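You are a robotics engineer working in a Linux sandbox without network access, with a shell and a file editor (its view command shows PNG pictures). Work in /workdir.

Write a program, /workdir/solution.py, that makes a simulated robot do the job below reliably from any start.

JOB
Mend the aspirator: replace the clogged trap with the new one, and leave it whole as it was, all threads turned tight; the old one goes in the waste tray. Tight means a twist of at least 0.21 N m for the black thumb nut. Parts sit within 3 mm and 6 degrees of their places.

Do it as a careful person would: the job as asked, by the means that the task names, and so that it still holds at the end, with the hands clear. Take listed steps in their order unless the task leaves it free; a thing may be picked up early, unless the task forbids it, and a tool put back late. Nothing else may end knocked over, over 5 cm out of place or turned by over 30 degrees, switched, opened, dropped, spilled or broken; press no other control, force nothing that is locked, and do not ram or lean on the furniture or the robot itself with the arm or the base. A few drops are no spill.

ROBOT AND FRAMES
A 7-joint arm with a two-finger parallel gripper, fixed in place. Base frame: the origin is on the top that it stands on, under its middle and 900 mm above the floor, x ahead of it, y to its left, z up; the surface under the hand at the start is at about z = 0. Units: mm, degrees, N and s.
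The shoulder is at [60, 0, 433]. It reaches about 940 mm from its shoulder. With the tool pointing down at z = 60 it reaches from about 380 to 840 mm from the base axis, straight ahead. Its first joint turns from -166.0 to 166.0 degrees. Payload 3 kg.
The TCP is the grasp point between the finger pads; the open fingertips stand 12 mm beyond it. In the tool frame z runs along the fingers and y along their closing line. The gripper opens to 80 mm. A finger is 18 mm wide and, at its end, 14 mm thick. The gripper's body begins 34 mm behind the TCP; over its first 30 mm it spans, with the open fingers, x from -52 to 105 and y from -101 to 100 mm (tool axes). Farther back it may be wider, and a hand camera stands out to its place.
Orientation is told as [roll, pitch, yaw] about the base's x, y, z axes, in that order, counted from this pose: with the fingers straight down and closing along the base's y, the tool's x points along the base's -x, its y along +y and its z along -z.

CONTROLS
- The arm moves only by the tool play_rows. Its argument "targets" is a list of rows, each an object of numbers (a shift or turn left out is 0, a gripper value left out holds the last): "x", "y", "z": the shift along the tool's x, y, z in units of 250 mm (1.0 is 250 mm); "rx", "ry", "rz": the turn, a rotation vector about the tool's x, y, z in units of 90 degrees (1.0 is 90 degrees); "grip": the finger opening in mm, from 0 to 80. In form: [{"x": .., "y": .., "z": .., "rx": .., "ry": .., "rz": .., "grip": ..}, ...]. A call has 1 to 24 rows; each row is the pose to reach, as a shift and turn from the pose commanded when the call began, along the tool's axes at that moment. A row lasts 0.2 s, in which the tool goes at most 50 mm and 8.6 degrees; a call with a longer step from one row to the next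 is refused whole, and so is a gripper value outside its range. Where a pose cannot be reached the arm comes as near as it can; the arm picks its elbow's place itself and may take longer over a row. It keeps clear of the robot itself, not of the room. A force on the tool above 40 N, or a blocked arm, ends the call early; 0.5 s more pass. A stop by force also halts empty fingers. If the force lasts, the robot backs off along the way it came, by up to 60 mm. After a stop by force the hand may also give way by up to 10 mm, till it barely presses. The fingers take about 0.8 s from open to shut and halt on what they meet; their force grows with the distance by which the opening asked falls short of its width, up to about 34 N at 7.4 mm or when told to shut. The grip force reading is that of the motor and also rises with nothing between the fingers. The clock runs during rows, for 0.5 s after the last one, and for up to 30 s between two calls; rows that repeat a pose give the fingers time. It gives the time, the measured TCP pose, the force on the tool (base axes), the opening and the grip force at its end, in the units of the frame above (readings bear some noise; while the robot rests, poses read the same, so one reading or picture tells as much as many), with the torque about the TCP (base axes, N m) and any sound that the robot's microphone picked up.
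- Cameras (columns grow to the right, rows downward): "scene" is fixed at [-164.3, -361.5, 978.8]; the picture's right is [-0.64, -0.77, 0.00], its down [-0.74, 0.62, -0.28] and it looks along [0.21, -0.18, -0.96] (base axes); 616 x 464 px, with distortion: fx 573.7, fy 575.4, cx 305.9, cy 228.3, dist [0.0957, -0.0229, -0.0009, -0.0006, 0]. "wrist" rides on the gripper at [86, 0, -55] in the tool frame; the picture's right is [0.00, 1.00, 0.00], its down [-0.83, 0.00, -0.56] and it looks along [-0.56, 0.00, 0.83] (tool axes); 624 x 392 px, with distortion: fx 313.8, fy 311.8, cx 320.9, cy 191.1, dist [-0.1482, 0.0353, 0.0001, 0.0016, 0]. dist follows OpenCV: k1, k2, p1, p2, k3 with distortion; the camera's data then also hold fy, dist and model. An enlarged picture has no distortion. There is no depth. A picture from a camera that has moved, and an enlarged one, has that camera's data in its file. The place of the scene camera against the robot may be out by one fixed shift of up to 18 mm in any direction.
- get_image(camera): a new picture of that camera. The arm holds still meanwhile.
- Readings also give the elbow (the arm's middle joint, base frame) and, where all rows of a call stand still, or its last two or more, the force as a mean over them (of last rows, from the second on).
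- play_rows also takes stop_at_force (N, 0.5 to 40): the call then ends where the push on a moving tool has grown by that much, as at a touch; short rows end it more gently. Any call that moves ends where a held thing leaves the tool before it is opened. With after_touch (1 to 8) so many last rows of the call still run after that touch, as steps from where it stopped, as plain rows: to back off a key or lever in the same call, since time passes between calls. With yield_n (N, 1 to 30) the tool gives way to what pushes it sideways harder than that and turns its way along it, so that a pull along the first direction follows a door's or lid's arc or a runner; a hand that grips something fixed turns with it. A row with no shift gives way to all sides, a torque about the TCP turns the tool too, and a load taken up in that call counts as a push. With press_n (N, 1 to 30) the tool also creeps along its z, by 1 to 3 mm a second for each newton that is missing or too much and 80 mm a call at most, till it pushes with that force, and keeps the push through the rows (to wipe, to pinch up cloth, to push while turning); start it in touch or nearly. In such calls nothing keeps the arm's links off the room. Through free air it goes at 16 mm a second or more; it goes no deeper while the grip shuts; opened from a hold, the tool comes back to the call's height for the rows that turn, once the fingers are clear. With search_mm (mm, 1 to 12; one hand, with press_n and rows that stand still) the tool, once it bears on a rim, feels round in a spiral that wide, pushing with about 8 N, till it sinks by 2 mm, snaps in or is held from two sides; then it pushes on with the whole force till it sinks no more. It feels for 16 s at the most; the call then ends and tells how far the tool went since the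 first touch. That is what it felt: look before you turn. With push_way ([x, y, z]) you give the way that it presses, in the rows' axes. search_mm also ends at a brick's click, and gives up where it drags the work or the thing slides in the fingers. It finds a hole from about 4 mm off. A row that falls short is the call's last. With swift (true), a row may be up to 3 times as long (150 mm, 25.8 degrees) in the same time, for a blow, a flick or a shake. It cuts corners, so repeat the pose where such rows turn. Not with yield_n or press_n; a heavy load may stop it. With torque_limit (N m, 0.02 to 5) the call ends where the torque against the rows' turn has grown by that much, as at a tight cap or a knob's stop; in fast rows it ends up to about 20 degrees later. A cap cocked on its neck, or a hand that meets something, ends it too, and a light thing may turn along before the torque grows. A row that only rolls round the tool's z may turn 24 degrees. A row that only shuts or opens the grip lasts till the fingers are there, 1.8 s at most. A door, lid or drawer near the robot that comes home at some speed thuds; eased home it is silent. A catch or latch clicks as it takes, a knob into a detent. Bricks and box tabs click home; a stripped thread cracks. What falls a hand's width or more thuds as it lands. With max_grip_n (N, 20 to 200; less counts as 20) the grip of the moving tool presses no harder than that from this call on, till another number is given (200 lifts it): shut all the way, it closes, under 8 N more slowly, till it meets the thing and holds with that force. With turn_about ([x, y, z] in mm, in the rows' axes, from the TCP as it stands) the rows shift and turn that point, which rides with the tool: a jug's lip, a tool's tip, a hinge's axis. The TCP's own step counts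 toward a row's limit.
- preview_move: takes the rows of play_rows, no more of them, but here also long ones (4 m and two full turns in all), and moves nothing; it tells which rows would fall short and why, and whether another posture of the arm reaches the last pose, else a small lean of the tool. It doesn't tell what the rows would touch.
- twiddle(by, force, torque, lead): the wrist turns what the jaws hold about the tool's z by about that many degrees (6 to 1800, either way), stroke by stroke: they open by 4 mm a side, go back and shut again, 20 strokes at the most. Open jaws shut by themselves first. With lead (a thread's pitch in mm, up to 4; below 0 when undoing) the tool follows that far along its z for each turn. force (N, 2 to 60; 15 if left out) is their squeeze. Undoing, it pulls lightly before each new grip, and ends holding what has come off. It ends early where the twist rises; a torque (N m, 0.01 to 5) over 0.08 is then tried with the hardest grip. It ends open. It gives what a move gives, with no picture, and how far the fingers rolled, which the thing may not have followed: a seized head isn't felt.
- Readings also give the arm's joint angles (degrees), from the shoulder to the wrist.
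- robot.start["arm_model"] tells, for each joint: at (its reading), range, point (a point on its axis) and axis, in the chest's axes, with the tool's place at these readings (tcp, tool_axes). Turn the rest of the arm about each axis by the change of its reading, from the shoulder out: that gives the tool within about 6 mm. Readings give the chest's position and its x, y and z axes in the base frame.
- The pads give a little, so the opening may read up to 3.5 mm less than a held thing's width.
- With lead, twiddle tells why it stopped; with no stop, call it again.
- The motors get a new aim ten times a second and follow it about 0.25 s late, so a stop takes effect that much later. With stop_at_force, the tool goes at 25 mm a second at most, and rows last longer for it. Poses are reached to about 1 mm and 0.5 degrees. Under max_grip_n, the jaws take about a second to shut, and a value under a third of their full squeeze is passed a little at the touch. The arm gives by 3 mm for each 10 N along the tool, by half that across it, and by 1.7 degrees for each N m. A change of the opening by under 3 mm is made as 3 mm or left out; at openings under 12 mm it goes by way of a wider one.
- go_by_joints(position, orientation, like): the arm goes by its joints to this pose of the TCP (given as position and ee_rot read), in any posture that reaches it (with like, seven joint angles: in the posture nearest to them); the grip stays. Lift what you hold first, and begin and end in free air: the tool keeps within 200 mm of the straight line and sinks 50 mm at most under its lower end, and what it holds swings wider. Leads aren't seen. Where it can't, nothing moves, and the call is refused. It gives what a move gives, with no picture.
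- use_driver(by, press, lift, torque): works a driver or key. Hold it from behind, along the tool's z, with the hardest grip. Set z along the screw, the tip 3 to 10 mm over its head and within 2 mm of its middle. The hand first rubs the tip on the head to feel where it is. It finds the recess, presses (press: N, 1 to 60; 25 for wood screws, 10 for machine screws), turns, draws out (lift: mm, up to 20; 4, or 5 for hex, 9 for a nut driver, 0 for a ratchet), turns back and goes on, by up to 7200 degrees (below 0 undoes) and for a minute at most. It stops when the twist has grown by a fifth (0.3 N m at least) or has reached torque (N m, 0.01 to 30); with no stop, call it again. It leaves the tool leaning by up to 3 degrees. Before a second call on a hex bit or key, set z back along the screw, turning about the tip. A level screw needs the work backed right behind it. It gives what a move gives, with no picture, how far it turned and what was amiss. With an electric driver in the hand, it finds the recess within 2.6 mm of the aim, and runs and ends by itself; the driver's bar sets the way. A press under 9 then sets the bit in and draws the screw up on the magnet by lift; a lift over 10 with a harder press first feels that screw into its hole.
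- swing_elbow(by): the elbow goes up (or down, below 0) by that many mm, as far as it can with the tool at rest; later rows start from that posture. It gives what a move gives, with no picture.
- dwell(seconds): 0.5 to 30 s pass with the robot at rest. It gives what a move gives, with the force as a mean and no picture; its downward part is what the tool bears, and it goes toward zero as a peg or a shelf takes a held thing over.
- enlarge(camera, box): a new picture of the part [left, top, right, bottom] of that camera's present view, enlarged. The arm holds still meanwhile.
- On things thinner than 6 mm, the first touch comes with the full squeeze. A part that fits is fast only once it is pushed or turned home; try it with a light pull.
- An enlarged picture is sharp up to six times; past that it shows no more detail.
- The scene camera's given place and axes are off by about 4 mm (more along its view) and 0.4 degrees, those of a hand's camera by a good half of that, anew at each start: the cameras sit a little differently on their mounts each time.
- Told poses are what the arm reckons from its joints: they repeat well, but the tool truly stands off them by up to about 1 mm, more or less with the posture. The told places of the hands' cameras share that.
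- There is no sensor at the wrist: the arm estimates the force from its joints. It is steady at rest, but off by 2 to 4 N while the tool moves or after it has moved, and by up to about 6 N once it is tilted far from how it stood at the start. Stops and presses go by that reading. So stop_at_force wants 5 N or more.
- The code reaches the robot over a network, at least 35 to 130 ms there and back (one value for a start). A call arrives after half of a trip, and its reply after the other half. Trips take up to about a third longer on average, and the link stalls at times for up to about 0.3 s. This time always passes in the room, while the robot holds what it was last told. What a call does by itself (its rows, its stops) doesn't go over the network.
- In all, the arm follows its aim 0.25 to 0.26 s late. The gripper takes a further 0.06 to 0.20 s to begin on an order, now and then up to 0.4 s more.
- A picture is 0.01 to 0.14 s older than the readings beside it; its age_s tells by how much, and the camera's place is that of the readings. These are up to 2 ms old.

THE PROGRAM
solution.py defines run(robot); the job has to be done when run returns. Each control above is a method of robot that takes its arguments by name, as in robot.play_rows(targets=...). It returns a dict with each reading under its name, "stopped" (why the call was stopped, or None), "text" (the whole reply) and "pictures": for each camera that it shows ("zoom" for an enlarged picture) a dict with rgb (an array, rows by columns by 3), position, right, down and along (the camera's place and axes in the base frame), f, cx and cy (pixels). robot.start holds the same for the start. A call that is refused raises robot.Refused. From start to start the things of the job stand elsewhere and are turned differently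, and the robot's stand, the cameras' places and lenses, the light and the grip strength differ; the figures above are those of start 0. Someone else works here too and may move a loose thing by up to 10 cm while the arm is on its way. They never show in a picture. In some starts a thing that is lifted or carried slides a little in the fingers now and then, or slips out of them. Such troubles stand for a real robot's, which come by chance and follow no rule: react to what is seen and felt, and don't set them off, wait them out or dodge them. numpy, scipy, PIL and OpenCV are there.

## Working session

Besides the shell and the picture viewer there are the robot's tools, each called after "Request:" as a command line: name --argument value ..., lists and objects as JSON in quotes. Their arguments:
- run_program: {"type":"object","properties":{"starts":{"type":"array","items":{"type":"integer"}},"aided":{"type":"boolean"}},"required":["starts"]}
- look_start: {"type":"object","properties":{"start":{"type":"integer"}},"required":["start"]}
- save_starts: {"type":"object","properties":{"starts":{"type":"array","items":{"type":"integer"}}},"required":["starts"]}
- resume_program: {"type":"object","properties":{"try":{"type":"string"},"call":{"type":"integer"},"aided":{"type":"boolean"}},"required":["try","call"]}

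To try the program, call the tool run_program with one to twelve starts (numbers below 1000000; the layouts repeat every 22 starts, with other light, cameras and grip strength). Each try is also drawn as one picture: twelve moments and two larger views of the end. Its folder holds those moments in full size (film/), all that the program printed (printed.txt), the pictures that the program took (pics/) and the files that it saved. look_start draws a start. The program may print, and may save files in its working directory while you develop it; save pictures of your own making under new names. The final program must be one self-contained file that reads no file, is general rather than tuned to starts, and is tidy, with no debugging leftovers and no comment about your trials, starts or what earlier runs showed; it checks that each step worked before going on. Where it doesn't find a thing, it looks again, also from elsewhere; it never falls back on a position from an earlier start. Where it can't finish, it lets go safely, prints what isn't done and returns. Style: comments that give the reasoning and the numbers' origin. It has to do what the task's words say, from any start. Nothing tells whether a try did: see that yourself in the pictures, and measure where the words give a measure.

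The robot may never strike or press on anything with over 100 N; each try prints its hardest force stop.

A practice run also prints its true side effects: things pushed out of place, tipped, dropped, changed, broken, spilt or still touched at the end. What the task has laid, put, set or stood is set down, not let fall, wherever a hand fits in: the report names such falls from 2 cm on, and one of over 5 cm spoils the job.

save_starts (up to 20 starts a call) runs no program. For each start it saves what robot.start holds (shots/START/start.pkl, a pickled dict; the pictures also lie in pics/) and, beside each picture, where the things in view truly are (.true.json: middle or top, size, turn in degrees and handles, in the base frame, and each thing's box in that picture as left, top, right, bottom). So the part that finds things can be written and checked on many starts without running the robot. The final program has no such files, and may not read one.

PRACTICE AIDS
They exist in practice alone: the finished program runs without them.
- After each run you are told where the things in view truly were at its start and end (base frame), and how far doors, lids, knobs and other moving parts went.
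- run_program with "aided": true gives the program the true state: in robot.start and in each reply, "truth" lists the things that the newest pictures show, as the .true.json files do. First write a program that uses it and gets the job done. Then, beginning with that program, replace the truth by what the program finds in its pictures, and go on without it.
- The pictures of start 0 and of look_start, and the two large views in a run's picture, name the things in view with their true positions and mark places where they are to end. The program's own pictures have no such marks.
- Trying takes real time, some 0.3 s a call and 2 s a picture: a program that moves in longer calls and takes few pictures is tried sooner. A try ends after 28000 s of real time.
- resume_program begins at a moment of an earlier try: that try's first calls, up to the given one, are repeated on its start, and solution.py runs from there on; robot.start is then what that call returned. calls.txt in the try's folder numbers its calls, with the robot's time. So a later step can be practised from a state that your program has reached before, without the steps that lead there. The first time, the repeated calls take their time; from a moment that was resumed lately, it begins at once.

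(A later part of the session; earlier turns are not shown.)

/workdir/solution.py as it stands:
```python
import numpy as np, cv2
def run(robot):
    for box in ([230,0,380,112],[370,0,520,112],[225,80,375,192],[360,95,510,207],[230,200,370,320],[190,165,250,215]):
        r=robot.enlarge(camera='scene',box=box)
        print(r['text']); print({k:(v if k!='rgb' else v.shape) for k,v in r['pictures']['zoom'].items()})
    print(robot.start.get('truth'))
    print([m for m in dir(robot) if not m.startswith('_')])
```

Request:
run_program --starts '[1]' --aided true

```text
start 1: the program ran to its end; ended at 0 s after 6 calls; force stops 0; side effects: none; picture: runs/004_start1/film.png
truly, at the start (base frame, mm): new trap middle [691.0, 254.0, 40.0], turned 174.0 degrees; blue baffle middle [488.0, 255.0, 107.0], turned -144.0 degrees; clear dome middle [488.0, 255.0, 117.0], turned -144.0 degrees; clamp bar middle [488.0, 255.0, 136.0], turned -144.0 degrees; black thumb nut middle [531.0, 287.0, 149.0], turned -144.0 degrees; black thumb nut middle [444.0, 224.0, 149.0], turned -144.0 degrees; suction waste top [334.0, 83.0, 12.0], turned -144.0 degrees
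truly, at the end (base frame, mm): new trap middle [691.0, 254.0, 40.0], turned 174.0 degrees; blue baffle middle [488.0, 255.0, 107.0], turned -144.0 degrees; clear dome middle [488.0, 255.0, 117.0], turned -144.0 degrees; clamp bar middle [488.0, 255.0, 136.0], turned -144.0 degrees; black thumb nut middle [531.0, 287.0, 149.0], turned -144.0 degrees; black thumb nut middle [444.0, 224.0, 149.0], turned -144.0 degrees; suction waste top [334.0, 83.0, 12.0], turned -144.0 degrees
gb': (462, 616, 3)}
4.16 times; it has an f, cx and cy of its own
{'position': array([ 239.3,  494.1, 1000.8]), 'right': array([-0.7069, -0.7073,  0.    ]), 'down': array([-0.6518,  0.6514, -0.3883]), 'along': array([ 0.2747, -0.2745, -0.9215]), 'f': 2570.9, 'cx': -263.7, 'cy': 936.4, 'age_s': 0.071, 'rgb': (462, 616, 3)}
4.12 times; it has an f, cx and cy of its own
{'position': array([ 239.3,  494.1, 1000.8]), 'right': array([-0.7069, -0.7073,  0.    ]), 'down': array([-0.6518,  0.6514, -0.3883]), 'along': array([ 0.2747, -0.2745, -0.9215]), 'f': 2540.3, 'cx': 332.1, 'cy': 607.6, 'age_s': 0.084, 'rgb': (462, 616, 3)}
4.15 times; it has an f, cx and cy of its own
{'position': array([ 239.3,  494.1, 1000.8]), 'right': array([-0.7069, -0.7073,  0.    ]), 'down': array([-0.6518,  0.6514, -0.3883]), 'along': array([ 0.2747, -0.2745, -0.9215]), 'f': 2562.5, 'cx': -223.4, 'cy': 548.7, 'age_s': 0.077, 'rgb': (462, 616, 3)}
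3.87 times; it has an f, cx and cy of its own
{'position': array([ 239.3,  494.1, 1000.8]), 'right': array([-0.7069, -0.7073,  0.    ]), 'down': array([-0.6518,  0.6514, -0.3883]), 'along': array([ 0.2747, -0.2745, -0.9215]), 'f': 2386.4, 'cx': 330.7, 'cy': 109.1, 'age_s': 0.07, 'rgb': (462, 616, 3)}
9.29 times; it has an f, cx and cy of its own
{'position': array([ 239.3,  494.1, 1000.8]), 'right': array([-0.7069, -0.7073,  0.    ]), 'down': array([-0.6518,  0.6514, -0.3883]), 'along': array([ 0.2747, -0.2745, -0.9215]), 'f': 5734.3, 'cx': 1103.0, 'cy': 584.8, 'age_s': 0.13, 'rgb': (462, 616, 3)}
[{'name': 'new trap', 'centre': [691.0, 254.0, 40.0], 'size': [44.0, 44.0, 63.0], 'yaw': 174.0, 'tilt': 0, 'foot_top_z': [8.0, 71.0]}, {'name': 'blue baffle', 'centre': [488.0, 255.0, 107.0], 'size': [58.0, 58.0, 32.0], 'yaw': -144.0, 'tilt': 0, 'foot_top_z': [91.0, 122.0]}, {'name': 'clear dome', 'centre': [488.0, 255.0, 117.0], 'size': [58.0, 58.0, 28.0], 'yaw': -144.0, 'tilt': 0, 'foot_top_z': [103.0, 131.0]}, {'name': 'clamp bar', 'centre': [488.0, 255.0, 136.0], 'size': [136.0, 24.0, 10.0], 'yaw': -144.0, 'tilt': 0, 'foot_top_z': [131.0, 141.0]}, {'name': 'black thumb nut', 'centre': [531.0, 287.0, 149.0], 'size': [30.0, 30.0, 16.0], 'yaw': -144.0, 'tilt': 0, 'foot_top_z': [141.0, 157.0]}, {'name': 'black thumb nut', 'centre': [444.0, 224.0, 149.0], 'size': [30.0, 30.0, 16.0], 'yaw': -144.0, 'tilt': 0, 'foot_top_z': [141.0, 157.0]}, {'name': 'suction waste', 'top': [334.0, 83.0, 12.0], 'size': [94.0, 124.0], 'yaw': -144.0}]
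['Refused', 'start']
```

```bash
cd /workdir; ls runs/004_start1 runs/004_start1/pics; cat > dev/tile.py <<'E'
import sys, cv2, numpy as np
out=sys.argv[1]; cols=int(sys.argv[2]); fs=sys.argv[3:]
ims=[cv2.imread(f) for f in fs]
h=max(i.shape[0] for i in ims); w=max(i.shape[1] for i in ims)
T=[]
for f,i in zip(fs,ims):
    c=np.zeros((h,w,3),np.uint8); c[:i.shape[0],:i.shape[1]]=i
    cv2.putText(c,'/'.join(f.split('/')[-3::2]),(4,14),0,0.45,(0,255,255),1); T.append(c)
while len(T)%cols: T.append(np.zeros((h,w,3),np.uint8))
cv2.imwrite(out,np.vstack([np.hstack(T[r:r+cols]) for r in range(0,len(T),cols)]))
E
python3 dev/tile.py dev/t.png 3 runs/004_start1/pics/*zoom*.png
```

```text
runs/004_start1:
calls.txt
film
film.png
pics
printed.txt
solution.py

runs/004_start1/pics:
000_scene.json
000_scene.png
000_wrist.json
000_wrist.png
001_zoom.json
001_zoom.png
002_zoom.json
002_zoom.png
003_zoom.json
003_zoom.png
004_zoom.json
004_zoom.png
005_zoom.json
005_zoom.png
006_zoom.json
006_zoom.png
```

View /workdir/dev/t.png

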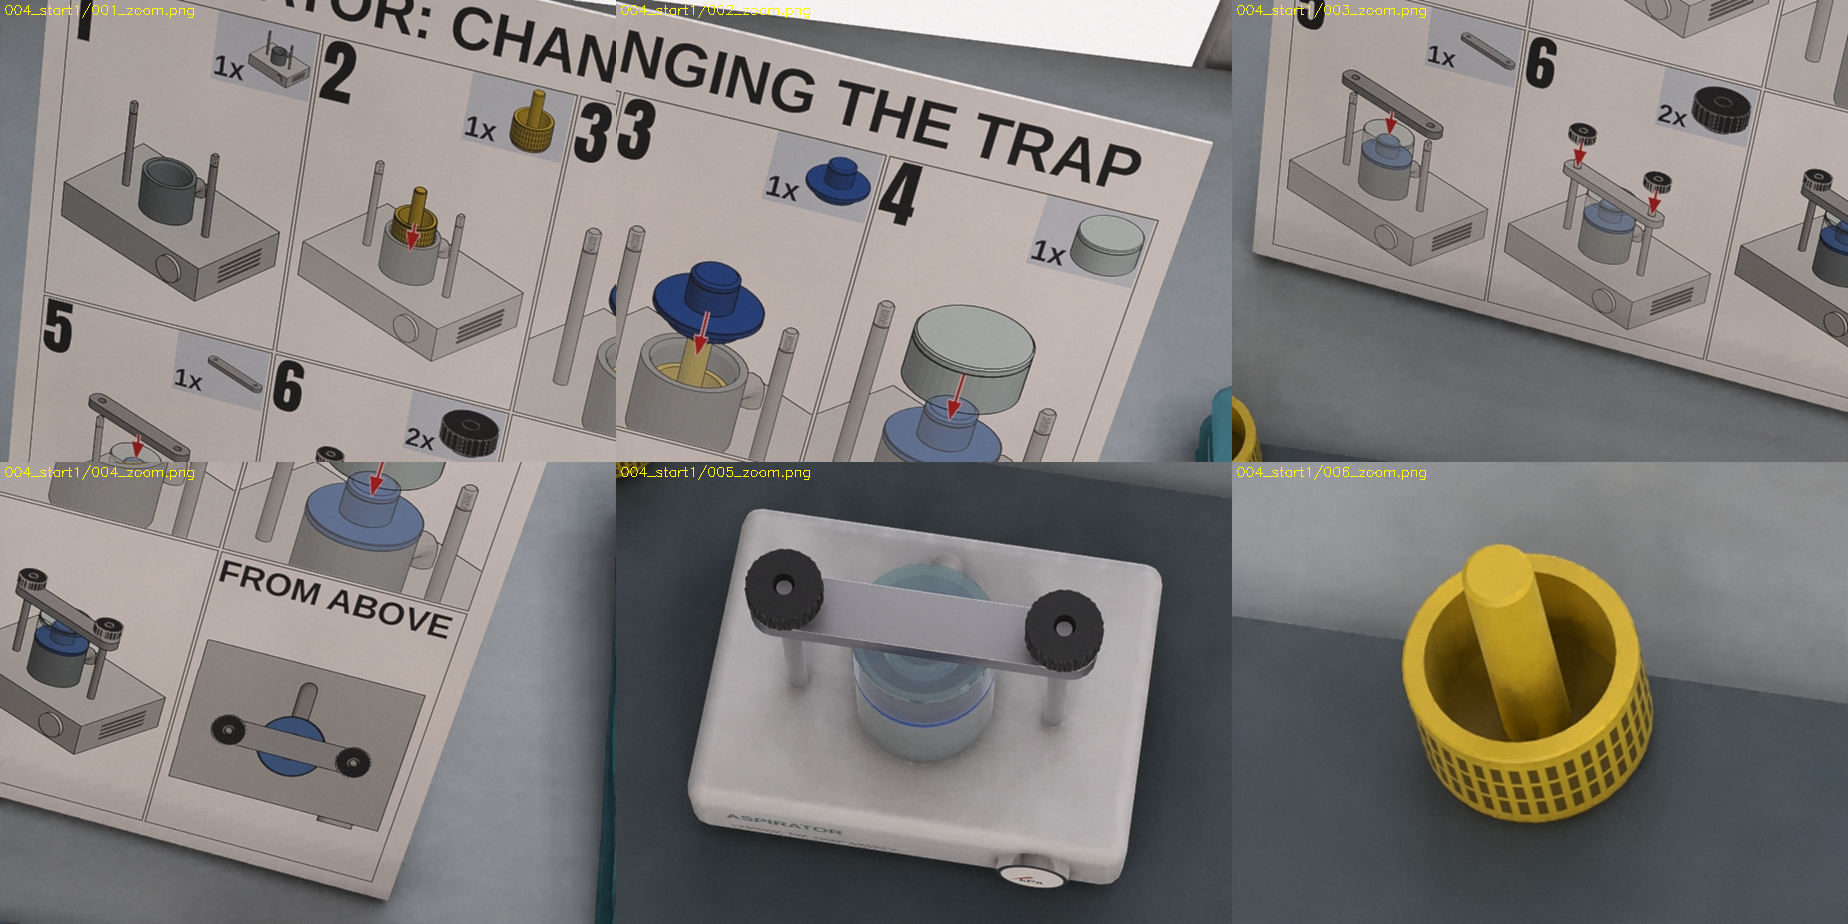

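```bash
cd /workdir; cat > dev/lib0.py <<'E'
import numpy as np, cv2, time, pickle
from scipy.spatial.transform import Rotation as Rot
R0=np.diag([-1.,1,-1])
def rz(a): return Rot.from_euler('z',a,degrees=True).as_matrix()
def orient(yaw,pitch=0,roll=0): return Rot.from_euler('xyz',[roll,pitch,yaw],degrees=True).as_matrix()@R0
def wrap(a): return (a+180)%360-180
class Arm:
    def __init__(s,robot):
        s.r=robot; s.note(robot.start); s.grip=80
    def note(s,rep):
        s.rep=rep
        if 'position' in rep:
            s.p=np.array(rep['position'],float); e=rep['ee_rot']; s.R=orient(e[2],e[1],e[0]); s.q=rep['joint angles']
        if 'truth' in rep: s.truth=rep['truth']
        return rep
    def show(s,tag=''):
        r=s.rep
        print(tag,'t',r.get('time_s'),'p',r.get('position'),r.get('ee_rot'),'F',r.get('wrist_force'),'T',r.get('wrist_torque'),'w',r.get('width'),r.get('finger_force'),'q',r.get('joint angles'),'stop',r.get('stopped'))
    def rows(s,p,R,n):
        dp=s.R.T@(np.array(p)-s.p); rv=Rot.from_matrix(s.R.T@R).as_rotvec(degrees=True)
        out=[]
        for k in range(1,n+1):
            a=dp*k/n/250; b=rv*k/n/90
            out.append(dict(x=a[0],y=a[1],z=a[2],rx=b[0],ry=b[1],rz=b[2]))
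        return [{k:float(v) for k,v in r.items()} for r in out]
    def move(s,p,R=None,step=40,**kw):
        R=s.R if R is None else R
        p=np.array(p,float)
        for _ in range(6):
            d=np.linalg.norm(p-s.p); a=np.degrees(Rot.from_matrix(s.R.T@R).magnitude())
            n=int(max(1,np.ceil(d/step),np.ceil(a/8)))
            rows=s.rows(p,R,n)
            s.note(s.r.play_rows(targets=rows[:24],**kw))
            if n<=24 or s.rep['stopped']: break
        return s.rep
    def setgrip(s,w,**kw):
        return s.note(s.r.play_rows(targets=[dict(grip=w)],**kw))
    def thing(s,name): return [t for t in s.truth if t['name']==name]
    def pic(s,cam='wrist'):
        r=s.r.get_image(camera=cam)
        if 'truth' in r: s.truth=r['truth']
        return r['pictures'][cam]
    def zoom(s,box,cam='wrist'):
        r=s.r.enlarge(camera=cam,box=[int(b) for b in box])
        return r['pictures']['zoom']
E
cat > dev/e1.py <<'E'
def run(robot):
    A=Arm(robot)
    bar=A.thing('clamp bar')[0]; c=np.array(bar['centre']); byaw=bar['yaw']
    az=np.degrees(np.arctan2(c[1],c[0]-60))
    yaw=byaw if abs(wrap(byaw-az))<90 else wrap(byaw+180)
    nuts=[np.array(t['centre']) for t in A.thing('black thumb nut')]
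    A.move([c[0],c[1],330],orient(yaw)); A.show('over'); print(A.rep['text']); print(A.rep.keys())
    A.move([c[0],c[1],330],orient(yaw)); A.show('over2')
    A.pic()
    A.move([c[0],c[1],200],orient(yaw)); A.show('low')
    A.pic(); A.pic('scene')
    n=nuts[0]
    A.setgrip(50);A.show('grip')
    A.move([n[0],n[1],200],orient(yaw)); A.show('nut')
    A.move([n[0],n[1],200],orient(yaw)); A.show('nut')
    A.move([n[0],n[1],156],orient(yaw),step=15); A.show('nut')
    A.pic()
    for k in range(6):
        A.note(robot.twiddle(by=-360,lead=-1.25,force=15,torque=1.0)); print(A.rep['text'])
        A.pic(); print(A.thing('black thumb nut'))
E
cat dev/lib0.py dev/e1.py > solution.py
```

```text
(no output)
```

Request:
run_program --starts '[1]' --aided true

```text
start 1: the program ran to its end; ended at 202 s after 23 calls; force stops 0; side effects: none; picture: runs/005_start1/film.png
truly, at the start (base frame, mm): new trap middle [691.0, 254.0, 40.0], turned 174.0 degrees; blue baffle middle [488.0, 255.0, 107.0], turned -144.0 degrees; clear dome middle [488.0, 255.0, 117.0], turned -144.0 degrees; clamp bar middle [488.0, 255.0, 136.0], turned -144.0 degrees; black thumb nut middle [531.0, 287.0, 149.0], turned -144.0 degrees; black thumb nut middle [444.0, 224.0, 149.0], turned -144.0 degrees; suction waste top [334.0, 83.0, 12.0], turned -144.0 degrees
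truly, at the end (base frame, mm): new trap middle [691.0, 254.0, 40.0], turned 174.0 degrees; blue baffle middle [487.0, 255.0, 107.0], turned -144.0 degrees; clear dome middle [487.0, 255.0, 117.0], turned -144.0 degrees; clamp bar middle [488.0, 255.0, 136.0], turned -144.0 degrees; black thumb nut middle [531.0, 287.0, 156.0], turned -143.0 degrees; black thumb nut middle [444.0, 224.0, 149.0], turned -144.0 degrees; suction waste top [334.0, 83.0, 12.0], turned -144.0 degrees; aspirator middle [492.0, 249.0, 81.0], turned -144.0 degrees; aspirator board middle [487.0, 255.0, 4.0], turned -144.0 degrees; leaflet middle [618.0, -15.0, 133.0], turned -152.0 degrees; waste tray middle [334.0, 83.0, 22.0], turned -144.0 degrees
.0], [0.0, 0.0, 1.0]]
fingers rolled: -360.0
strokes: 3
[{'name': 'black thumb nut', 'centre': [531.0, 287.0, 153.0], 'size': [30.0, 30.0, 16.0], 'yaw': -143.0, 'tilt': 0, 'foot_top_z': [145.0, 161.0]}, {'name': 'black thumb nut', 'centre': [444.0, 224.0, 149.0], 'size': [30.0, 30.0, 16.0], 'yaw': -144.0, 'tilt': 0, 'foot_top_z': [141.0, 157.0]}]
time_s: 135.1
position: [531.3, 288.1, 160.0]
ee_rot: [-0.6, 0.4, -142.7]
wrist_force: [-3.0, -2.0, 1.7]
mean force: [-3.03, -2.01, 1.8]
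wrist_torque: [0.07, -0.2, -0.19]
width: 45.6
finger_force: 0.0
joint angles: [-12.5, 37.4, 41.3, 123.4, -43.7, 34.5, -156.8]
elbow: [307.1, 1.1, 645.9]
chest position: [0.1, 0.1, 432.9]
chest axes: [[1.0, 0.0, 0.0], [0.0, 1.0, 0.0], [0.0, 0.0, 1.0]]
fingers rolled: -360.0
strokes: 3
[{'name': 'black thumb nut', 'centre': [531.0, 287.0, 154.0], 'size': [30.0, 30.0, 16.0], 'yaw': -143.0, 'tilt': 0, 'foot_top_z': [146.0, 162.0]}, {'name': 'black thumb nut', 'centre': [444.0, 224.0, 149.0], 'size': [30.0, 30.0, 16.0], 'yaw': -144.0, 'tilt': 0, 'foot_top_z': [141.0, 157.0]}]
time_s: 168.0
position: [531.5, 288.1, 161.4]
ee_rot: [-0.6, 0.4, -142.5]
wrist_force: [-0.4, -0.3, 0.2]
mean force: [-0.42, -0.31, 0.22]
wrist_torque: [-0.03, -0.1, -0.19]
width: 45.6
finger_force: 0.1
joint angles: [-13.8, 38.0, 42.8, 123.2, -44.7, 35.3, -156.4]
elbow: [308.9, -3.0, 645.0]
chest position: [0.1, 0.1, 432.9]
chest axes: [[1.0, 0.0, 0.0], [0.0, 1.0, 0.0], [0.0, 0.0, 1.0]]
fingers rolled: -360.0
strokes: 3
[{'name': 'black thumb nut', 'centre': [531.0, 287.0, 155.0], 'size': [30.0, 30.0, 16.0], 'yaw': -143.0, 'tilt': 0, 'foot_top_z': [147.0, 163.0]}, {'name': 'black thumb nut', 'centre': [444.0, 224.0, 149.0], 'size': [30.0, 30.0, 16.0], 'yaw': -144.0, 'tilt': 0, 'foot_top_z': [141.0, 157.0]}]
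time_s: 201.8
position: [531.1, 287.7, 163.1]
ee_rot: [-0.6, 0.1, -142.7]
wrist_force: [-3.2, -2.3, 1.4]
mean force: [-3.31, -2.31, 1.44]
wrist_torque: [0.16, -0.32, -0.16]
width: 45.6
finger_force: 0.0
joint angles: [-14.6, 38.2, 43.7, 123.2, -45.1, 36.1, -156.0]
elbow: [308.9, -6.0, 644.1]
chest position: [0.1, 0.1, 432.9]
chest axes: [[1.0, 0.0, 0.0], [0.0, 1.0, 0.0], [0.0, 0.0, 1.0]]
fingers rolled: -360.0
strokes: 3
[{'name': 'black thumb nut', 'centre': [531.0, 287.0, 156.0], 'size': [30.0, 30.0, 16.0], 'yaw': -143.0, 'tilt': 0, 'foot_top_z': [148.0, 164.0]}, {'name': 'black thumb nut', 'centre': [444.0, 224.0, 149.0], 'size': [30.0, 30.0, 16.0], 'yaw': -144.0, 'tilt': 0, 'foot_top_z': [141.0, 157.0]}]
```

```bash
cd /workdir; head -c 5000 runs/005_start1/printed.txt; cat runs/005_start1/calls.txt | cut -c1-150; ls runs/005_start1/pics; cat dev/e1.py | head -12
```

```text
over t 2.8 p [487.8, 255.2, 330.1] [0.1, -0.2, 36.1] F [-2.8, 0.5, 1.1] T [-0.18, -0.38, -0.06] w 80.0 0.1 q [52.2, -0.6, -21.4, 135.5, -0.2, 44.8, -5.1] stop None
time_s: 2.8
position: [487.8, 255.2, 330.1]
ee_rot: [0.1, -0.2, 36.1]
wrist_force: [-2.8, 0.5, 1.1]
wrist_torque: [-0.18, -0.38, -0.06]
width: 80.0
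finger_force: 0.1
joint angles: [52.2, -0.6, -21.4, 135.5, -0.2, 44.8, -5.1]
elbow: [129.0, 40.0, 750.0]
joints allow a turn about the tool's z of: [120.0, -200.0]
chest position: [0.1, 0.1, 432.9]
chest axes: [[1.0, -0.0001, 0.0], [0.0001, 1.0, 0.0], [0.0, 0.0, 1.0]]
dict_keys(['stopped', 'text', 'time_s', 'position', 'ee_rot', 'wrist_force', 'wrist_torque', 'width', 'finger_force', 'joint angles', 'elbow', "joints allow a turn about the tool's z of", 'chest position', 'chest axes', 'truth', 'pictures'])
over2 t 3.5 p [487.8, 255.4, 330.1] [0.0, -0.1, 36.0] F [-0.9, 0.4, 1.2] T [-0.11, -0.2, -0.08] w 80.0 0.0 q [52.2, -0.5, -21.4, 135.4, -0.3, 45.0, -5.0] stop None
low t 4.9 p [487.6, 253.8, 199.4] [0.0, 0.4, 36.0] F [-1.7, -1.7, -0.5] T [0.26, -0.23, -0.08] w 80.0 0.1 q [52.7, 17.1, -20.5, 137.4, 12.8, 27.5, -14.5] stop None
grip t 6.2 p [487.5, 253.7, 199.5] [-0.1, 0.3, 36.0] F [-1.3, -1.5, -0.6] T [0.23, -0.2, -0.07] w 50.0 0.1 q [52.7, 17.1, -20.5, 137.5, 12.8, 27.4, -14.4] stop None
nut t 7.2 p [531.6, 287.0, 200.8] [0.0, 0.1, 36.0] F [-3.3, -0.5, -1.6] T [0.05, -0.41, -0.17] w 50.0 0.0 q [50.9, 23.5, -18.8, 126.5, 14.1, 31.9, -14.5] stop None
nut t 7.9 p [531.6, 287.2, 200.3] [0.0, -0.1, 36.0] F [-1.9, -0.5, -0.9] T [0.04, -0.28, -0.1] w 50.0 0.0 q [50.8, 23.6, -18.7, 126.5, 14.2, 31.7, -14.5] stop None
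nut t 9.1 p [530.6, 286.8, 155.2] [0.0, -0.1, 36.0] F [-1.7, -0.3, 0.9] T [-0.06, -0.26, -0.02] w 50.0 0.0 q [48.5, 29.5, -15.6, 125.6, 17.2, 26.8, -16.6] stop None
time_s: 34.9
position: [531.3, 288.0, 156.7]
ee_rot: [0.2, 0.1, -144.1]
wrist_force: [-1.7, 0.5, -0.5]
mean force: [-1.91, 0.44, -0.39]
wrist_torque: [0.05, -0.17, -0.11]
width: 45.6
finger_force: 0.1
joint angles: [1.9, 32.1, 27.3, 124.5, -30.0, 29.7, -163.7]
elbow: [289.1, 45.7, 662.0]
chest position: [0.1, 0.1, 432.9]
chest axes: [[1.0, 0.0, 0.0], [0.0, 1.0, 0.0], [0.0, 0.0, 1.0]]
fingers rolled: -360.0
strokes: 3
[{'name': 'black thumb nut', 'centre': [531.0, 287.0, 150.0], 'size': [30.0, 30.0, 16.0], 'yaw': -144.0, 'tilt': 0, 'foot_top_z': [142.0, 158.0]}, {'name': 'black thumb nut', 'centre': [444.0, 224.0, 149.0], 'size': [30.0, 30.0, 16.0], 'yaw': -144.0, 'tilt': 0, 'foot_top_z': [141.0, 157.0]}]
time_s: 68.4
position: [531.0, 287.7, 158.1]
ee_rot: [0.0, 0.4, -143.7]
wrist_force: [-1.9, -0.1, 1.4]
mean force: [-1.94, -0.01, 1.38]
wrist_torque: [-0.03, -0.41, -0.04]
width: 45.6
finger_force: 0.0
joint angles: [-5.7, 34.5, 34.6, 124.1, -37.5, 31.6, -159.2]
elbow: [298.0, 23.1, 654.9]
chest position: [0.1, 0.1, 432.9]
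chest axes: [[1.0, 0.0, 0.0], [0.0, 1.0, 0.0], [0.0, 0.0, 1.0]]
fingers rolled: -360.0
strokes: 3
[{'name': 'black thumb nut', 'centre': [531.0, 287.0, 151.0], 'size': [30.0, 30.0, 16.0], 'yaw': -144.0, 'tilt': 0, 'foot_top_z': [143.0, 159.0]}, {'name': 'black thumb nut', 'centre': [444.0, 224.0, 149.0], 'size': [30.0, 30.0, 16.0], 'yaw': -144.0, 'tilt': 0, 'foot_top_z': [141.0, 157.0]}]
time_s: 101.5
position: [531.4, 287.9, 159.2]
ee_rot: [-0.5, 0.4, -143.3]
wrist_force: [-2.0, -1.6, 0.1]
mean force: [-2.05, -1.69, 0.06]
wrist_torque: [0.0, -0.27, -0.15]
width: 45.6
finger_force: 0.1
joint angles: [-10.1, 36.3, 39.0, 123.6, -41.3, 33.3, -157.6]
elbow: [303.9, 8.8, 649.8]
chest position: [0.1, 0.1, 432.9]
chest axes: [[1.0, 0.0, 0.0], [0.0, 1.0, 0.0], [0.0, 0.0, 1.0]]
fingers rolled: -360.0
strokes: 3
[{'name': 'black thumb nut', 'centre': [531.0, 287.0, 153.0], 'size': [30.0, 30.0, 16.0], 'yaw': -143.0, 'tilt': 0, 'foot_top_z': [145.0, 161.0]}, {'name': 'black thumb nut', 'centre': [444.0, 224.0, 149.0], 'size': [30.0, 30.0, 16.0], 'yaw': -144.0, 'tilt': 0, 'foot_top_z': [141.0, 157.0]}]
time_s: 135.1
position: [531.3, 288.1, 160.0]
ee_rot: [-0.6, 0.4, -142.7]
wrist_force: [-3.0, -2.0, 1.7]
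mean force: [-3.03, -2.01, 1.8]
wrist_torque: [0.07, -0.2, -0.19]
width: 45.6
finger_force: 0.0
joint angles: [-12.5, 37.4, 41.3, 123.4, -43.7, 34.5, -156.8]
elbow: [307.1, 1.1, 645.9]
chest position: [0.1, 0.1, 432.9]
chest axes: [[1.0, 0.0, 0.0], [0.0, 1.0, 0.0], [0.0, 0.0, 1.0]]
fingers rolled: -360.0
strokes: 3
[{'name': 'black thumb nut', 'centre': [531.0, 287.0, 154.0], 'size': [30.0, 30.0, 16.0], 'yaw': -143.0, 'tilt': 0, 'foot_top_z': [146.0, 162.0]}, {'name': 'black thumb nut', 'centre': [444.0, 224.0, 149.0], 'size': [30.0, 30.0, 16.0], 'yaw': -144.0, 'tilt': 0, 'foot_top_z': [141.0, 157.0]}]
time_s: 168.0
position: [531.5, 288.1, 161.4]
ee_rot: [-0.6, 0.4, -142.5]
wrist_force: [-0.4, -0.3, 0.2]
mean force: [-0.42, -0.31, 0.22]
wrist_torque: [-0.03, -0.1, -0.19]
width: 45.6
finger_force: 0.1
joint angles: [-13.8, 38.0, 42.8, 123.2, -44.7, 35.3, -156.4]
elbow: [308.9, -3.0, 645.0]
chest position: [0.1, 0.1, 432.9]
che1 2.8 s play_rows
2 3.5 s play_rows
3 3.6 s get_image
4 4.9 s play_rows
5 5.0 s get_image
6 5.1 s get_image
7 6.2 s play_rows
8 7.2 s play_rows
9 7.9 s play_rows
10 9.1 s play_rows
11 9.2 s get_image
12 34.9 s twiddle
13 34.9 s get_image
14 68.4 s twiddle
15 68.4 s get_image
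16 101.5 s twiddle
17 101.6 s get_image
18 135.1 s twiddle
19 135.1 s get_image
20 168.0 s twiddle
21 168.0 s get_image
22 201.8 s twiddle
23 201.9 s get_image
000_scene.json
000_scene.png
000_wrist.json
000_wrist.png
003_wrist.json
003_wrist.png
005_wrist.json
005_wrist.png
006_scene.json
006_scene.png
011_wrist.json
011_wrist.png
014_wrist.json
014_wrist.png
017_wrist.json
017_wrist.png
020_wrist.json
020_wrist.png
023_wrist.json
023_wrist.png
026_wrist.json
026_wrist.png
029_wrist.json
029_wrist.png
def run(robot):
    A=Arm(robot)
    bar=A.thing('clamp bar')[0]; c=np.array(bar['centre']); byaw=bar['yaw']
    az=np.degrees(np.arctan2(c[1],c[0]-60))
    yaw=byaw if abs(wrap(byaw-az))<90 else wrap(byaw+180)
    nuts=[np.array(t['centre']) for t in A.thing('black thumb nut')]
    A.move([c[0],c[1],330],orient(yaw)); A.show('over'); print(A.rep['text']); print(A.rep.keys())
    A.move([c[0],c[1],330],orient(yaw)); A.show('over2')
    A.pic()
    A.move([c[0],c[1],200],orient(yaw)); A.show('low')
    A.pic(); A.pic('scene')
    n=nuts[0]
```

View /workdir/runs/005_start1/film.png

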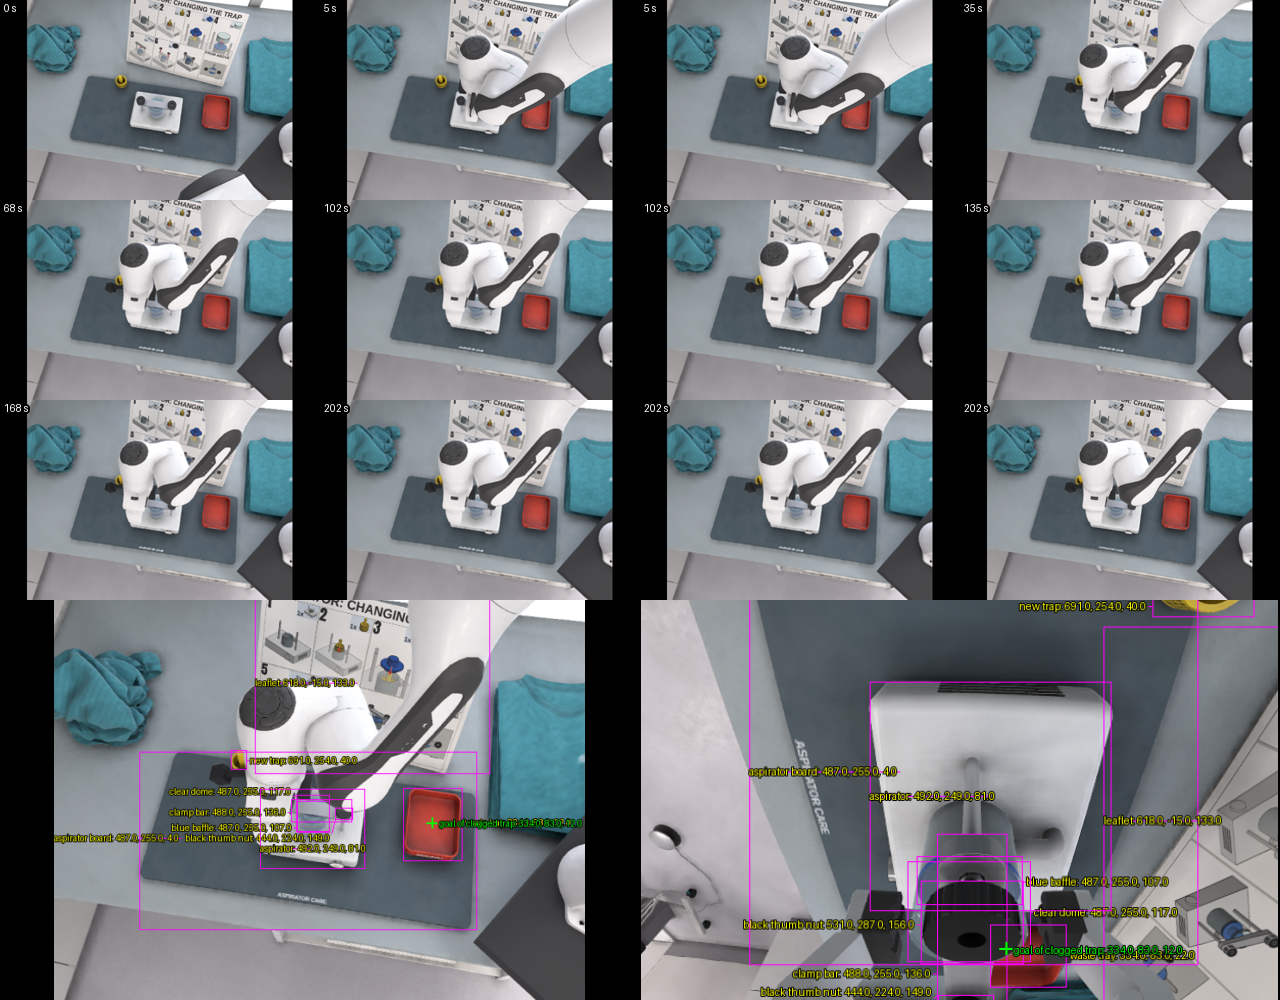

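```bash
cd /workdir; P=runs/005_start1/pics; python3 dev/tile.py dev/t.png 2 $P/003_wrist.png $P/005_wrist.png $P/011_wrist.png $P/029_wrist.png; cat $P/011_wrist.json
```

```text
{"position": [460.8, 236.6, 209.5], "right": [-0.5879, 0.809, 0.0021], "down": [0.669, 0.4847, 0.5636], "along": [0.4549, 0.3327, -0.8261], "f": 313.8, "cx": 320.9, "cy": 191.1, "fy": 311.8, "dist": [-0.1482, 0.0353, 0.0001, 0.0016, 0], "model": "radial", "age_s": 0.022}
```

View /workdir/dev/t.png

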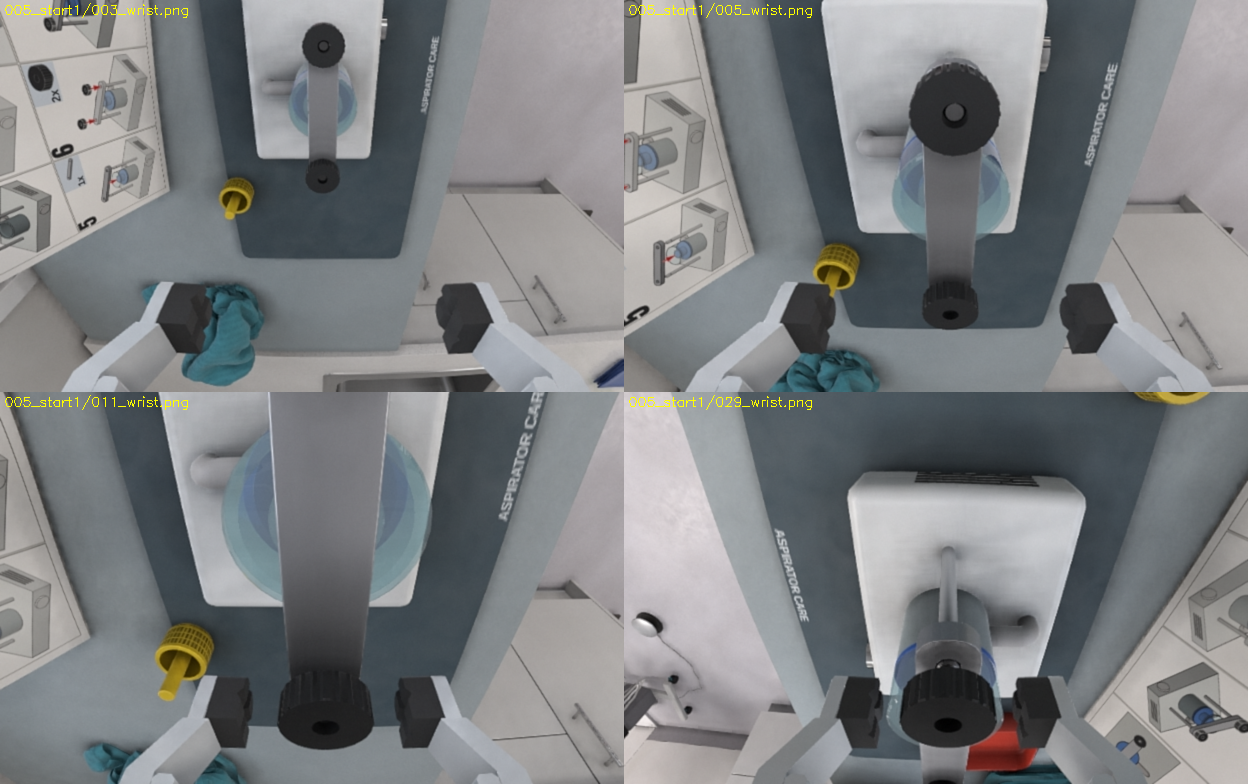

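```bash
cd /workdir; cat > dev/e2.py <<'E'
def run(robot):
    A=Arm(robot)
    bar=A.thing('clamp bar')[0]; c=np.array(bar['centre']); byaw=bar['yaw']
    az=np.degrees(np.arctan2(c[1],c[0]-60))
    yaw=byaw if abs(wrap(byaw-az))<90 else wrap(byaw+180)
    A.move([c[0],c[1],250],orient(yaw)); A.show('over')
    def rel(rows,**k):
        A.note(robot.play_rows(targets=rows,**k)); 
        print(A.p.round(1), A.rep['ee_rot'], A.rep['wrist_force'], A.rep['time_s'])
    print('rest'); 
    for k in range(3): rel([dict(x=0)]*3)
    for ax in 'xyz':
        print(ax)
        for k in range(5): rel([{ax:0.3/250}])
        for k in range(8): rel([{ax:-0.3/250}])
    print('dwell'); A.note(robot.dwell(seconds=5)); A.show()
    print('circle')
    for amp in (2,1):
      for k in range(2):
        rel([dict(x=amp*(1-i/8)*np.cos(i*np.pi*.75+k*3.14)/250,y=amp*(1-i/8)*np.sin(i*np.pi*.75+k*3.14)/250) for i in range(9)])
    tray=np.array(A.thing('suction waste')[0]['top'])
    print(tray)
    taz=np.degrees(np.arctan2(tray[1],tray[0]-60))
    for yw in (0,90,180,-90):
      for tilt in (0,15,30):
        R=rz(taz)@Rot.from_euler('y',tilt,degrees=True).as_matrix()@orient(yw)
        rows=[]
        # through half way yaw to choose the side
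        rows+=A.rows([c[0],c[1],250],orient(yaw+(taz+yw-yaw)/2),1)
        rows+=A.rows([tray[0],tray[1],200],R,1)
        rows+=A.rows([tray[0],tray[1],70],R,1)
        r=robot.preview_move(targets=rows)
        print(yw,tilt,R[:,2].round(2),r['text'])
E
cat dev/lib0.py dev/e2.py > solution.py
```

```text
(no output)
```

Request:
run_program --starts '[4]' --aided true

```text
start 4: the program ran to its end; ended at 51 s after 60 calls; force stops 0; side effects: none; picture: runs/006_start4/film.png
truly, at the start (base frame, mm): new trap middle [552.0, 104.0, 40.0], turned 171.0 degrees; blue baffle middle [435.0, 183.0, 107.0], turned -148.0 degrees; clear dome middle [435.0, 183.0, 117.0], turned -148.0 degrees; clamp bar middle [435.0, 183.0, 136.0], turned -148.0 degrees; black thumb nut middle [481.0, 212.0, 149.0], turned -148.0 degrees; black thumb nut middle [390.0, 154.0, 149.0], turned -148.0 degrees; suction waste top [272.0, 20.0, 12.0], turned -148.0 degrees; leaflet middle [627.0, -58.0, 133.0], turned -149.0 degrees; waste tray middle [272.0, 20.0, 22.0], turned -148.0 degrees
truly, at the end (base frame, mm): new trap middle [552.0, 104.0, 40.0], turned 171.0 degrees; blue baffle middle [435.0, 183.0, 107.0], turned -148.0 degrees; clear dome middle [435.0, 183.0, 117.0], turned -148.0 degrees; clamp bar middle [435.0, 183.0, 136.0], turned -148.0 degrees; black thumb nut middle [481.0, 212.0, 149.0], turned -148.0 degrees; black thumb nut middle [390.0, 154.0, 149.0], turned -148.0 degrees; aspirator middle [439.0, 176.0, 81.0], turned -148.0 degrees; aspirator board middle [435.0, 183.0, 4.0], turned -148.0 degrees; leaflet middle [627.0, -58.0, 133.0], turned -149.0 degrees
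.9 183.1 249.9] [-0.1, 0.0, 32.2] [0.6, 2.3, -0.1] 25.8
z
[435.9 183.1 249.9] [-0.1, 0.0, 32.2] [0.5, 2.3, 0.0] 26.6
[435.9 183.1 249.9] [-0.1, 0.0, 32.2] [0.4, 2.3, 0.0] 27.3
[435.9 183.1 249.9] [-0.1, 0.0, 32.2] [0.5, 2.5, -0.1] 28.1
[436.  182.8 248.8] [-0.1, 0.0, 32.2] [-0.3, 2.1, -0.2] 28.8
[436.  182.8 248.9] [-0.1, 0.0, 32.2] [-0.4, 1.9, -0.2] 29.6
[436.  182.8 248.8] [-0.1, 0.0, 32.2] [-0.4, 2.0, -0.2] 30.3
[436.  182.8 248.8] [-0.1, 0.0, 32.2] [-0.3, 2.0, -0.3] 31.1
[435.9 182.8 249.7] [-0.1, 0.0, 32.2] [0.3, 2.0, -0.9] 31.8
[435.9 182.8 249.6] [-0.1, 0.0, 32.2] [0.4, 1.9, -0.9] 32.6
[435.9 182.8 249.6] [-0.1, 0.0, 32.2] [0.1, 2.0, -1.0] 33.3
[435.7 182.7 251. ] [-0.1, 0.0, 32.2] [0.4, 1.7, -0.8] 34.1
[435.7 182.7 250.9] [-0.1, 0.0, 32.2] [0.3, 1.5, -1.0] 34.9
[435.7 182.7 250.9] [-0.1, 0.0, 32.2] [0.3, 1.6, -0.9] 35.6
dwell
 t 41.2 p [435.7, 182.7, 250.9] [-0.1, 0.0, 32.2] F [0.4, 1.7, -0.7] T [-0.18, 0.13, -0.04] w 80.0 0.1 q [9.2, -2.4, 17.0, 152.9, 1.3, 29.4, -7.2] stop None
circle
[436.1 182.3 250.8] [-0.1, 0.0, 32.2] [0.2, 0.5, 1.4] 43.5
[435.9 182.9 251.1] [-0.1, 0.0, 32.2] [0.9, -1.1, 0.0] 45.9
[436.  182.6 251.1] [-0.1, 0.0, 32.2] [1.2, 1.3, 0.2] 48.2
[436.  182.9 251. ] [-0.1, 0.0, 32.2] [0.3, 2.1, -0.4] 50.6
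[272.  20.  12.]
0 0 [ 0.  0. -1.] would fall short: row 2, 3 (row 2: the arm would meet the robot's body; short by 62.0 mm and 4.0 degrees; another posture of the arm reaches the last pose)
0 15 [-0.26 -0.02 -0.97] every row is in reach
0 30 [-0.5  -0.05 -0.87] every row is in reach
90 0 [ 0.  0. -1.] would fall short: row 2, 3 (row 2: the arm would meet the robot's body; short by 62.0 mm and 8.0 degrees; another posture of the arm reaches the last pose)
90 15 [-0.26 -0.02 -0.97] every row is in reach
90 30 [-0.5  -0.05 -0.87] every row is in reach
180 0 [ 0.  0. -1.] would fall short: row 2, 3 (row 2: joint 4 at its end (1 is at the shoulder); short by 61.0 mm and 20.0 degrees; another posture of the arm reaches the last pose)
180 15 [-0.26 -0.02 -0.97] would fall short: row 2, 3 (row 2: the arm would meet the robot's body; short by 24.0 mm and 8.0 degrees; another posture of the arm reaches the last pose)
180 30 [-0.5  -0.05 -0.87] every row is in reach
-90 0 [ 0.  0. -1.] would fall short: row 2, 3 (row 2: joint 4 at its end (1 is at the shoulder); short by 62.0 mm and 15.0 degrees; another posture of the arm reaches the last pose)
-90 15 [-0.26 -0.02 -0.97] every row is in reach
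-90 30 [-0.5  -0.05 -0.87] every row is in reach
```

```bash
cd /workdir; cat $(ls -d runs/* | tail -1)/printed.txt | cut -c1-420
```

```text
over t 2.7 p [434.2, 183.9, 250.0] [0.0, 0.0, 31.7] F [0.2, -1.8, -0.5] T [0.31, 0.06, 0.08] w 80.0 0.2 q [9.3, -2.4, 17.1, 153.1, 1.4, 29.2, -6.6] stop None
rest
[435.  183.6 249.8] [-0.1, 0.0, 32.2] [-0.4, -1.5, 0.7] 3.9
[434.9 183.6 249.7] [-0.1, 0.0, 32.2] [-0.4, -1.7, 0.6] 5.0
[435.  183.6 249.7] [-0.1, 0.0, 32.2] [-0.2, -1.8, 0.6] 6.2
x
[434.9 183.5 249.7] [-0.1, 0.0, 32.2] [-0.2, -1.5, 0.7] 6.9
[435.1 182.4 249.8] [-0.1, 0.0, 32.2] [0.4, 0.5, -0.4] 7.7
[435.  182.4 249.8] [-0.1, 0.0, 32.2] [0.2, 0.6, -0.5] 8.4
[434.  182.5 249.9] [-0.1, 0.0, 32.2] [0.3, 0.9, -1.2] 9.2
[434.  182.4 249.9] [-0.1, 0.0, 32.2] [0.3, 1.0, -1.1] 9.9
[434.  182.4 249.9] [-0.1, 0.0, 32.2] [0.3, 0.9, -1.1] 10.7
[434.  182.4 249.9] [-0.1, 0.0, 32.2] [0.2, 0.9, -1.1] 11.4
[434.8 182.5 249.8] [0.0, 0.1, 32.2] [0.0, 1.0, -1.0] 12.2
[434.7 182.7 249.9] [-0.1, 0.0, 32.2] [-0.1, 1.2, -0.9] 13.0
[434.7 182.7 249.9] [-0.1, 0.0, 32.2] [-0.1, 1.1, -1.0] 13.7
[435.3 183.5 249.8] [-0.1, 0.1, 32.2] [0.1, 1.1, 0.0] 14.5
[435.4 183.4 249.9] [-0.1, 0.0, 32.2] [0.0, 1.0, -0.1] 15.2
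[435.4 183.4 249.9] [-0.1, 0.0, 32.2] [0.3, 1.1, -0.1] 16.0
y
[435.4 183.4 249.9] [-0.1, 0.0, 32.2] [0.2, 1.1, -0.1] 16.7
[435.2 184.2 250.1] [-0.1, 0.0, 32.2] [0.0, 0.3, 0.6] 17.5
[435.2 184.2 250.1] [-0.1, 0.0, 32.2] [0.1, 0.5, 0.4] 18.2
[435.2 184.2 250.1] [-0.1, 0.0, 32.2] [0.1, 0.4, 0.5] 19.0
[435.2 184.2 250.1] [-0.1, 0.0, 32.2] [0.1, 0.5, 0.5] 19.8
[435.2 184.2 250.1] [-0.1, 0.0, 32.2] [0.2, 0.4, 0.5] 20.5
[435.2 184.2 250.1] [-0.1, 0.0, 32.2] [0.2, 0.4, 0.6] 21.3
[435.2 184.2 250.1] [-0.1, 0.0, 32.2] [0.2, 0.3, 0.4] 22.0
[435.2 184.2 250.1] [-0.1, 0.0, 32.2] [0.1, 0.4, 0.6] 22.8
[436.  183.8 249.9] [0.0, 0.1, 32.2] [1.0, 1.4, 0.7] 23.5
[436.  183.9 250. ] [-0.1, 0.0, 32.2] [1.1, 1.5, 0.4] 24.3
[436.  183.  249.9] [-0.1, 0.0, 32.2] [0.5, 2.2, -0.2] 25.0
[435.9 183.1 249.9] [-0.1, 0.0, 32.2] [0.6, 2.3, -0.1] 25.8
z
[435.9 183.1 249.9] [-0.1, 0.0, 32.2] [0.5, 2.3, 0.0] 26.6
[435.9 183.1 249.9] [-0.1, 0.0, 32.2] [0.4, 2.3, 0.0] 27.3
[435.9 183.1 249.9] [-0.1, 0.0, 32.2] [0.5, 2.5, -0.1] 28.1
[436.  182.8 248.8] [-0.1, 0.0, 32.2] [-0.3, 2.1, -0.2] 28.8
[436.  182.8 248.9] [-0.1, 0.0, 32.2] [-0.4, 1.9, -0.2] 29.6
[436.  182.8 248.8] [-0.1, 0.0, 32.2] [-0.4, 2.0, -0.2] 30.3
[436.  182.8 248.8] [-0.1, 0.0, 32.2] [-0.3, 2.0, -0.3] 31.1
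[435.9 182.8 249.7] [-0.1, 0.0, 32.2] [0.3, 2.0, -0.9] 31.8
[435.9 182.8 249.6] [-0.1, 0.0, 32.2] [0.4, 1.9, -0.9] 32.6
[435.9 182.8 249.6] [-0.1, 0.0, 32.2] [0.1, 2.0, -1.0] 33.3
[435.7 182.7 251. ] [-0.1, 0.0, 32.2] [0.4, 1.7, -0.8] 34.1
[435.7 182.7 250.9] [-0.1, 0.0, 32.2] [0.3, 1.5, -1.0] 34.9
[435.7 182.7 250.9] [-0.1, 0.0, 32.2] [0.3, 1.6, -0.9] 35.6
dwell
 t 41.2 p [435.7, 182.7, 250.9] [-0.1, 0.0, 32.2] F [0.4, 1.7, -0.7] T [-0.18, 0.13, -0.04] w 80.0 0.1 q [9.2, -2.4, 17.0, 152.9, 1.3, 29.4, -7.2] stop None
circle
[436.1 182.3 250.8] [-0.1, 0.0, 32.2] [0.2, 0.5, 1.4] 43.5
[435.9 182.9 251.1] [-0.1, 0.0, 32.2] [0.9, -1.1, 0.0] 45.9
[436.  182.6 251.1] [-0.1, 0.0, 32.2] [1.2, 1.3, 0.2] 48.2
[436.  182.9 251. ] [-0.1, 0.0, 32.2] [0.3, 2.1, -0.4] 50.6
[272.  20.  12.]
0 0 [ 0.  0. -1.] would fall short: row 2, 3 (row 2: the arm would meet the robot's body; short by 62.0 mm and 4.0 degrees; another posture of the arm reaches the last pose)
0 15 [-0.26 -0.02 -0.97] every row is in reach
0 30 [-0.5  -0.05 -0.87] every row is in reach
90 0 [ 0.  0. -1.] would fall short: row 2, 3 (row 2: the arm would meet the robot's body; short by 62.0 mm and 8.0 degrees; another posture of the arm reaches the last pose)
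90 15 [-0.26 -0.02 -0.97] every row is in reach
90 30 [-0.5  -0.05 -0.87] every row is in reach
180 0 [ 0.  0. -1.] would fall short: row 2, 3 (row 2: joint 4 at its end (1 is at the shoulder); short by 61.0 mm and 20.0 degrees; another posture of the arm reaches the last pose)
180 15 [-0.26 -0.02 -0.97] would fall short: row 2, 3 (row 2: the arm would meet the robot's body; short by 24.0 mm and 8.0 degrees; another posture of the arm reaches the last pose)
180 30 [-0.5  -0.05 -0.87] every row is in reach
-90 0 [ 0.  0. -1.] would fall short: row 2, 3 (row 2: joint 4 at its end (1 is at the shoulder); short by 62.0 mm and 15.0 degrees; another posture of the arm reaches the last pose)
-90 15 [-0.26 -0.02 -0.97] every row is in reach
-90 30 [-0.5  -0.05 -0.87] every row is in reach
```

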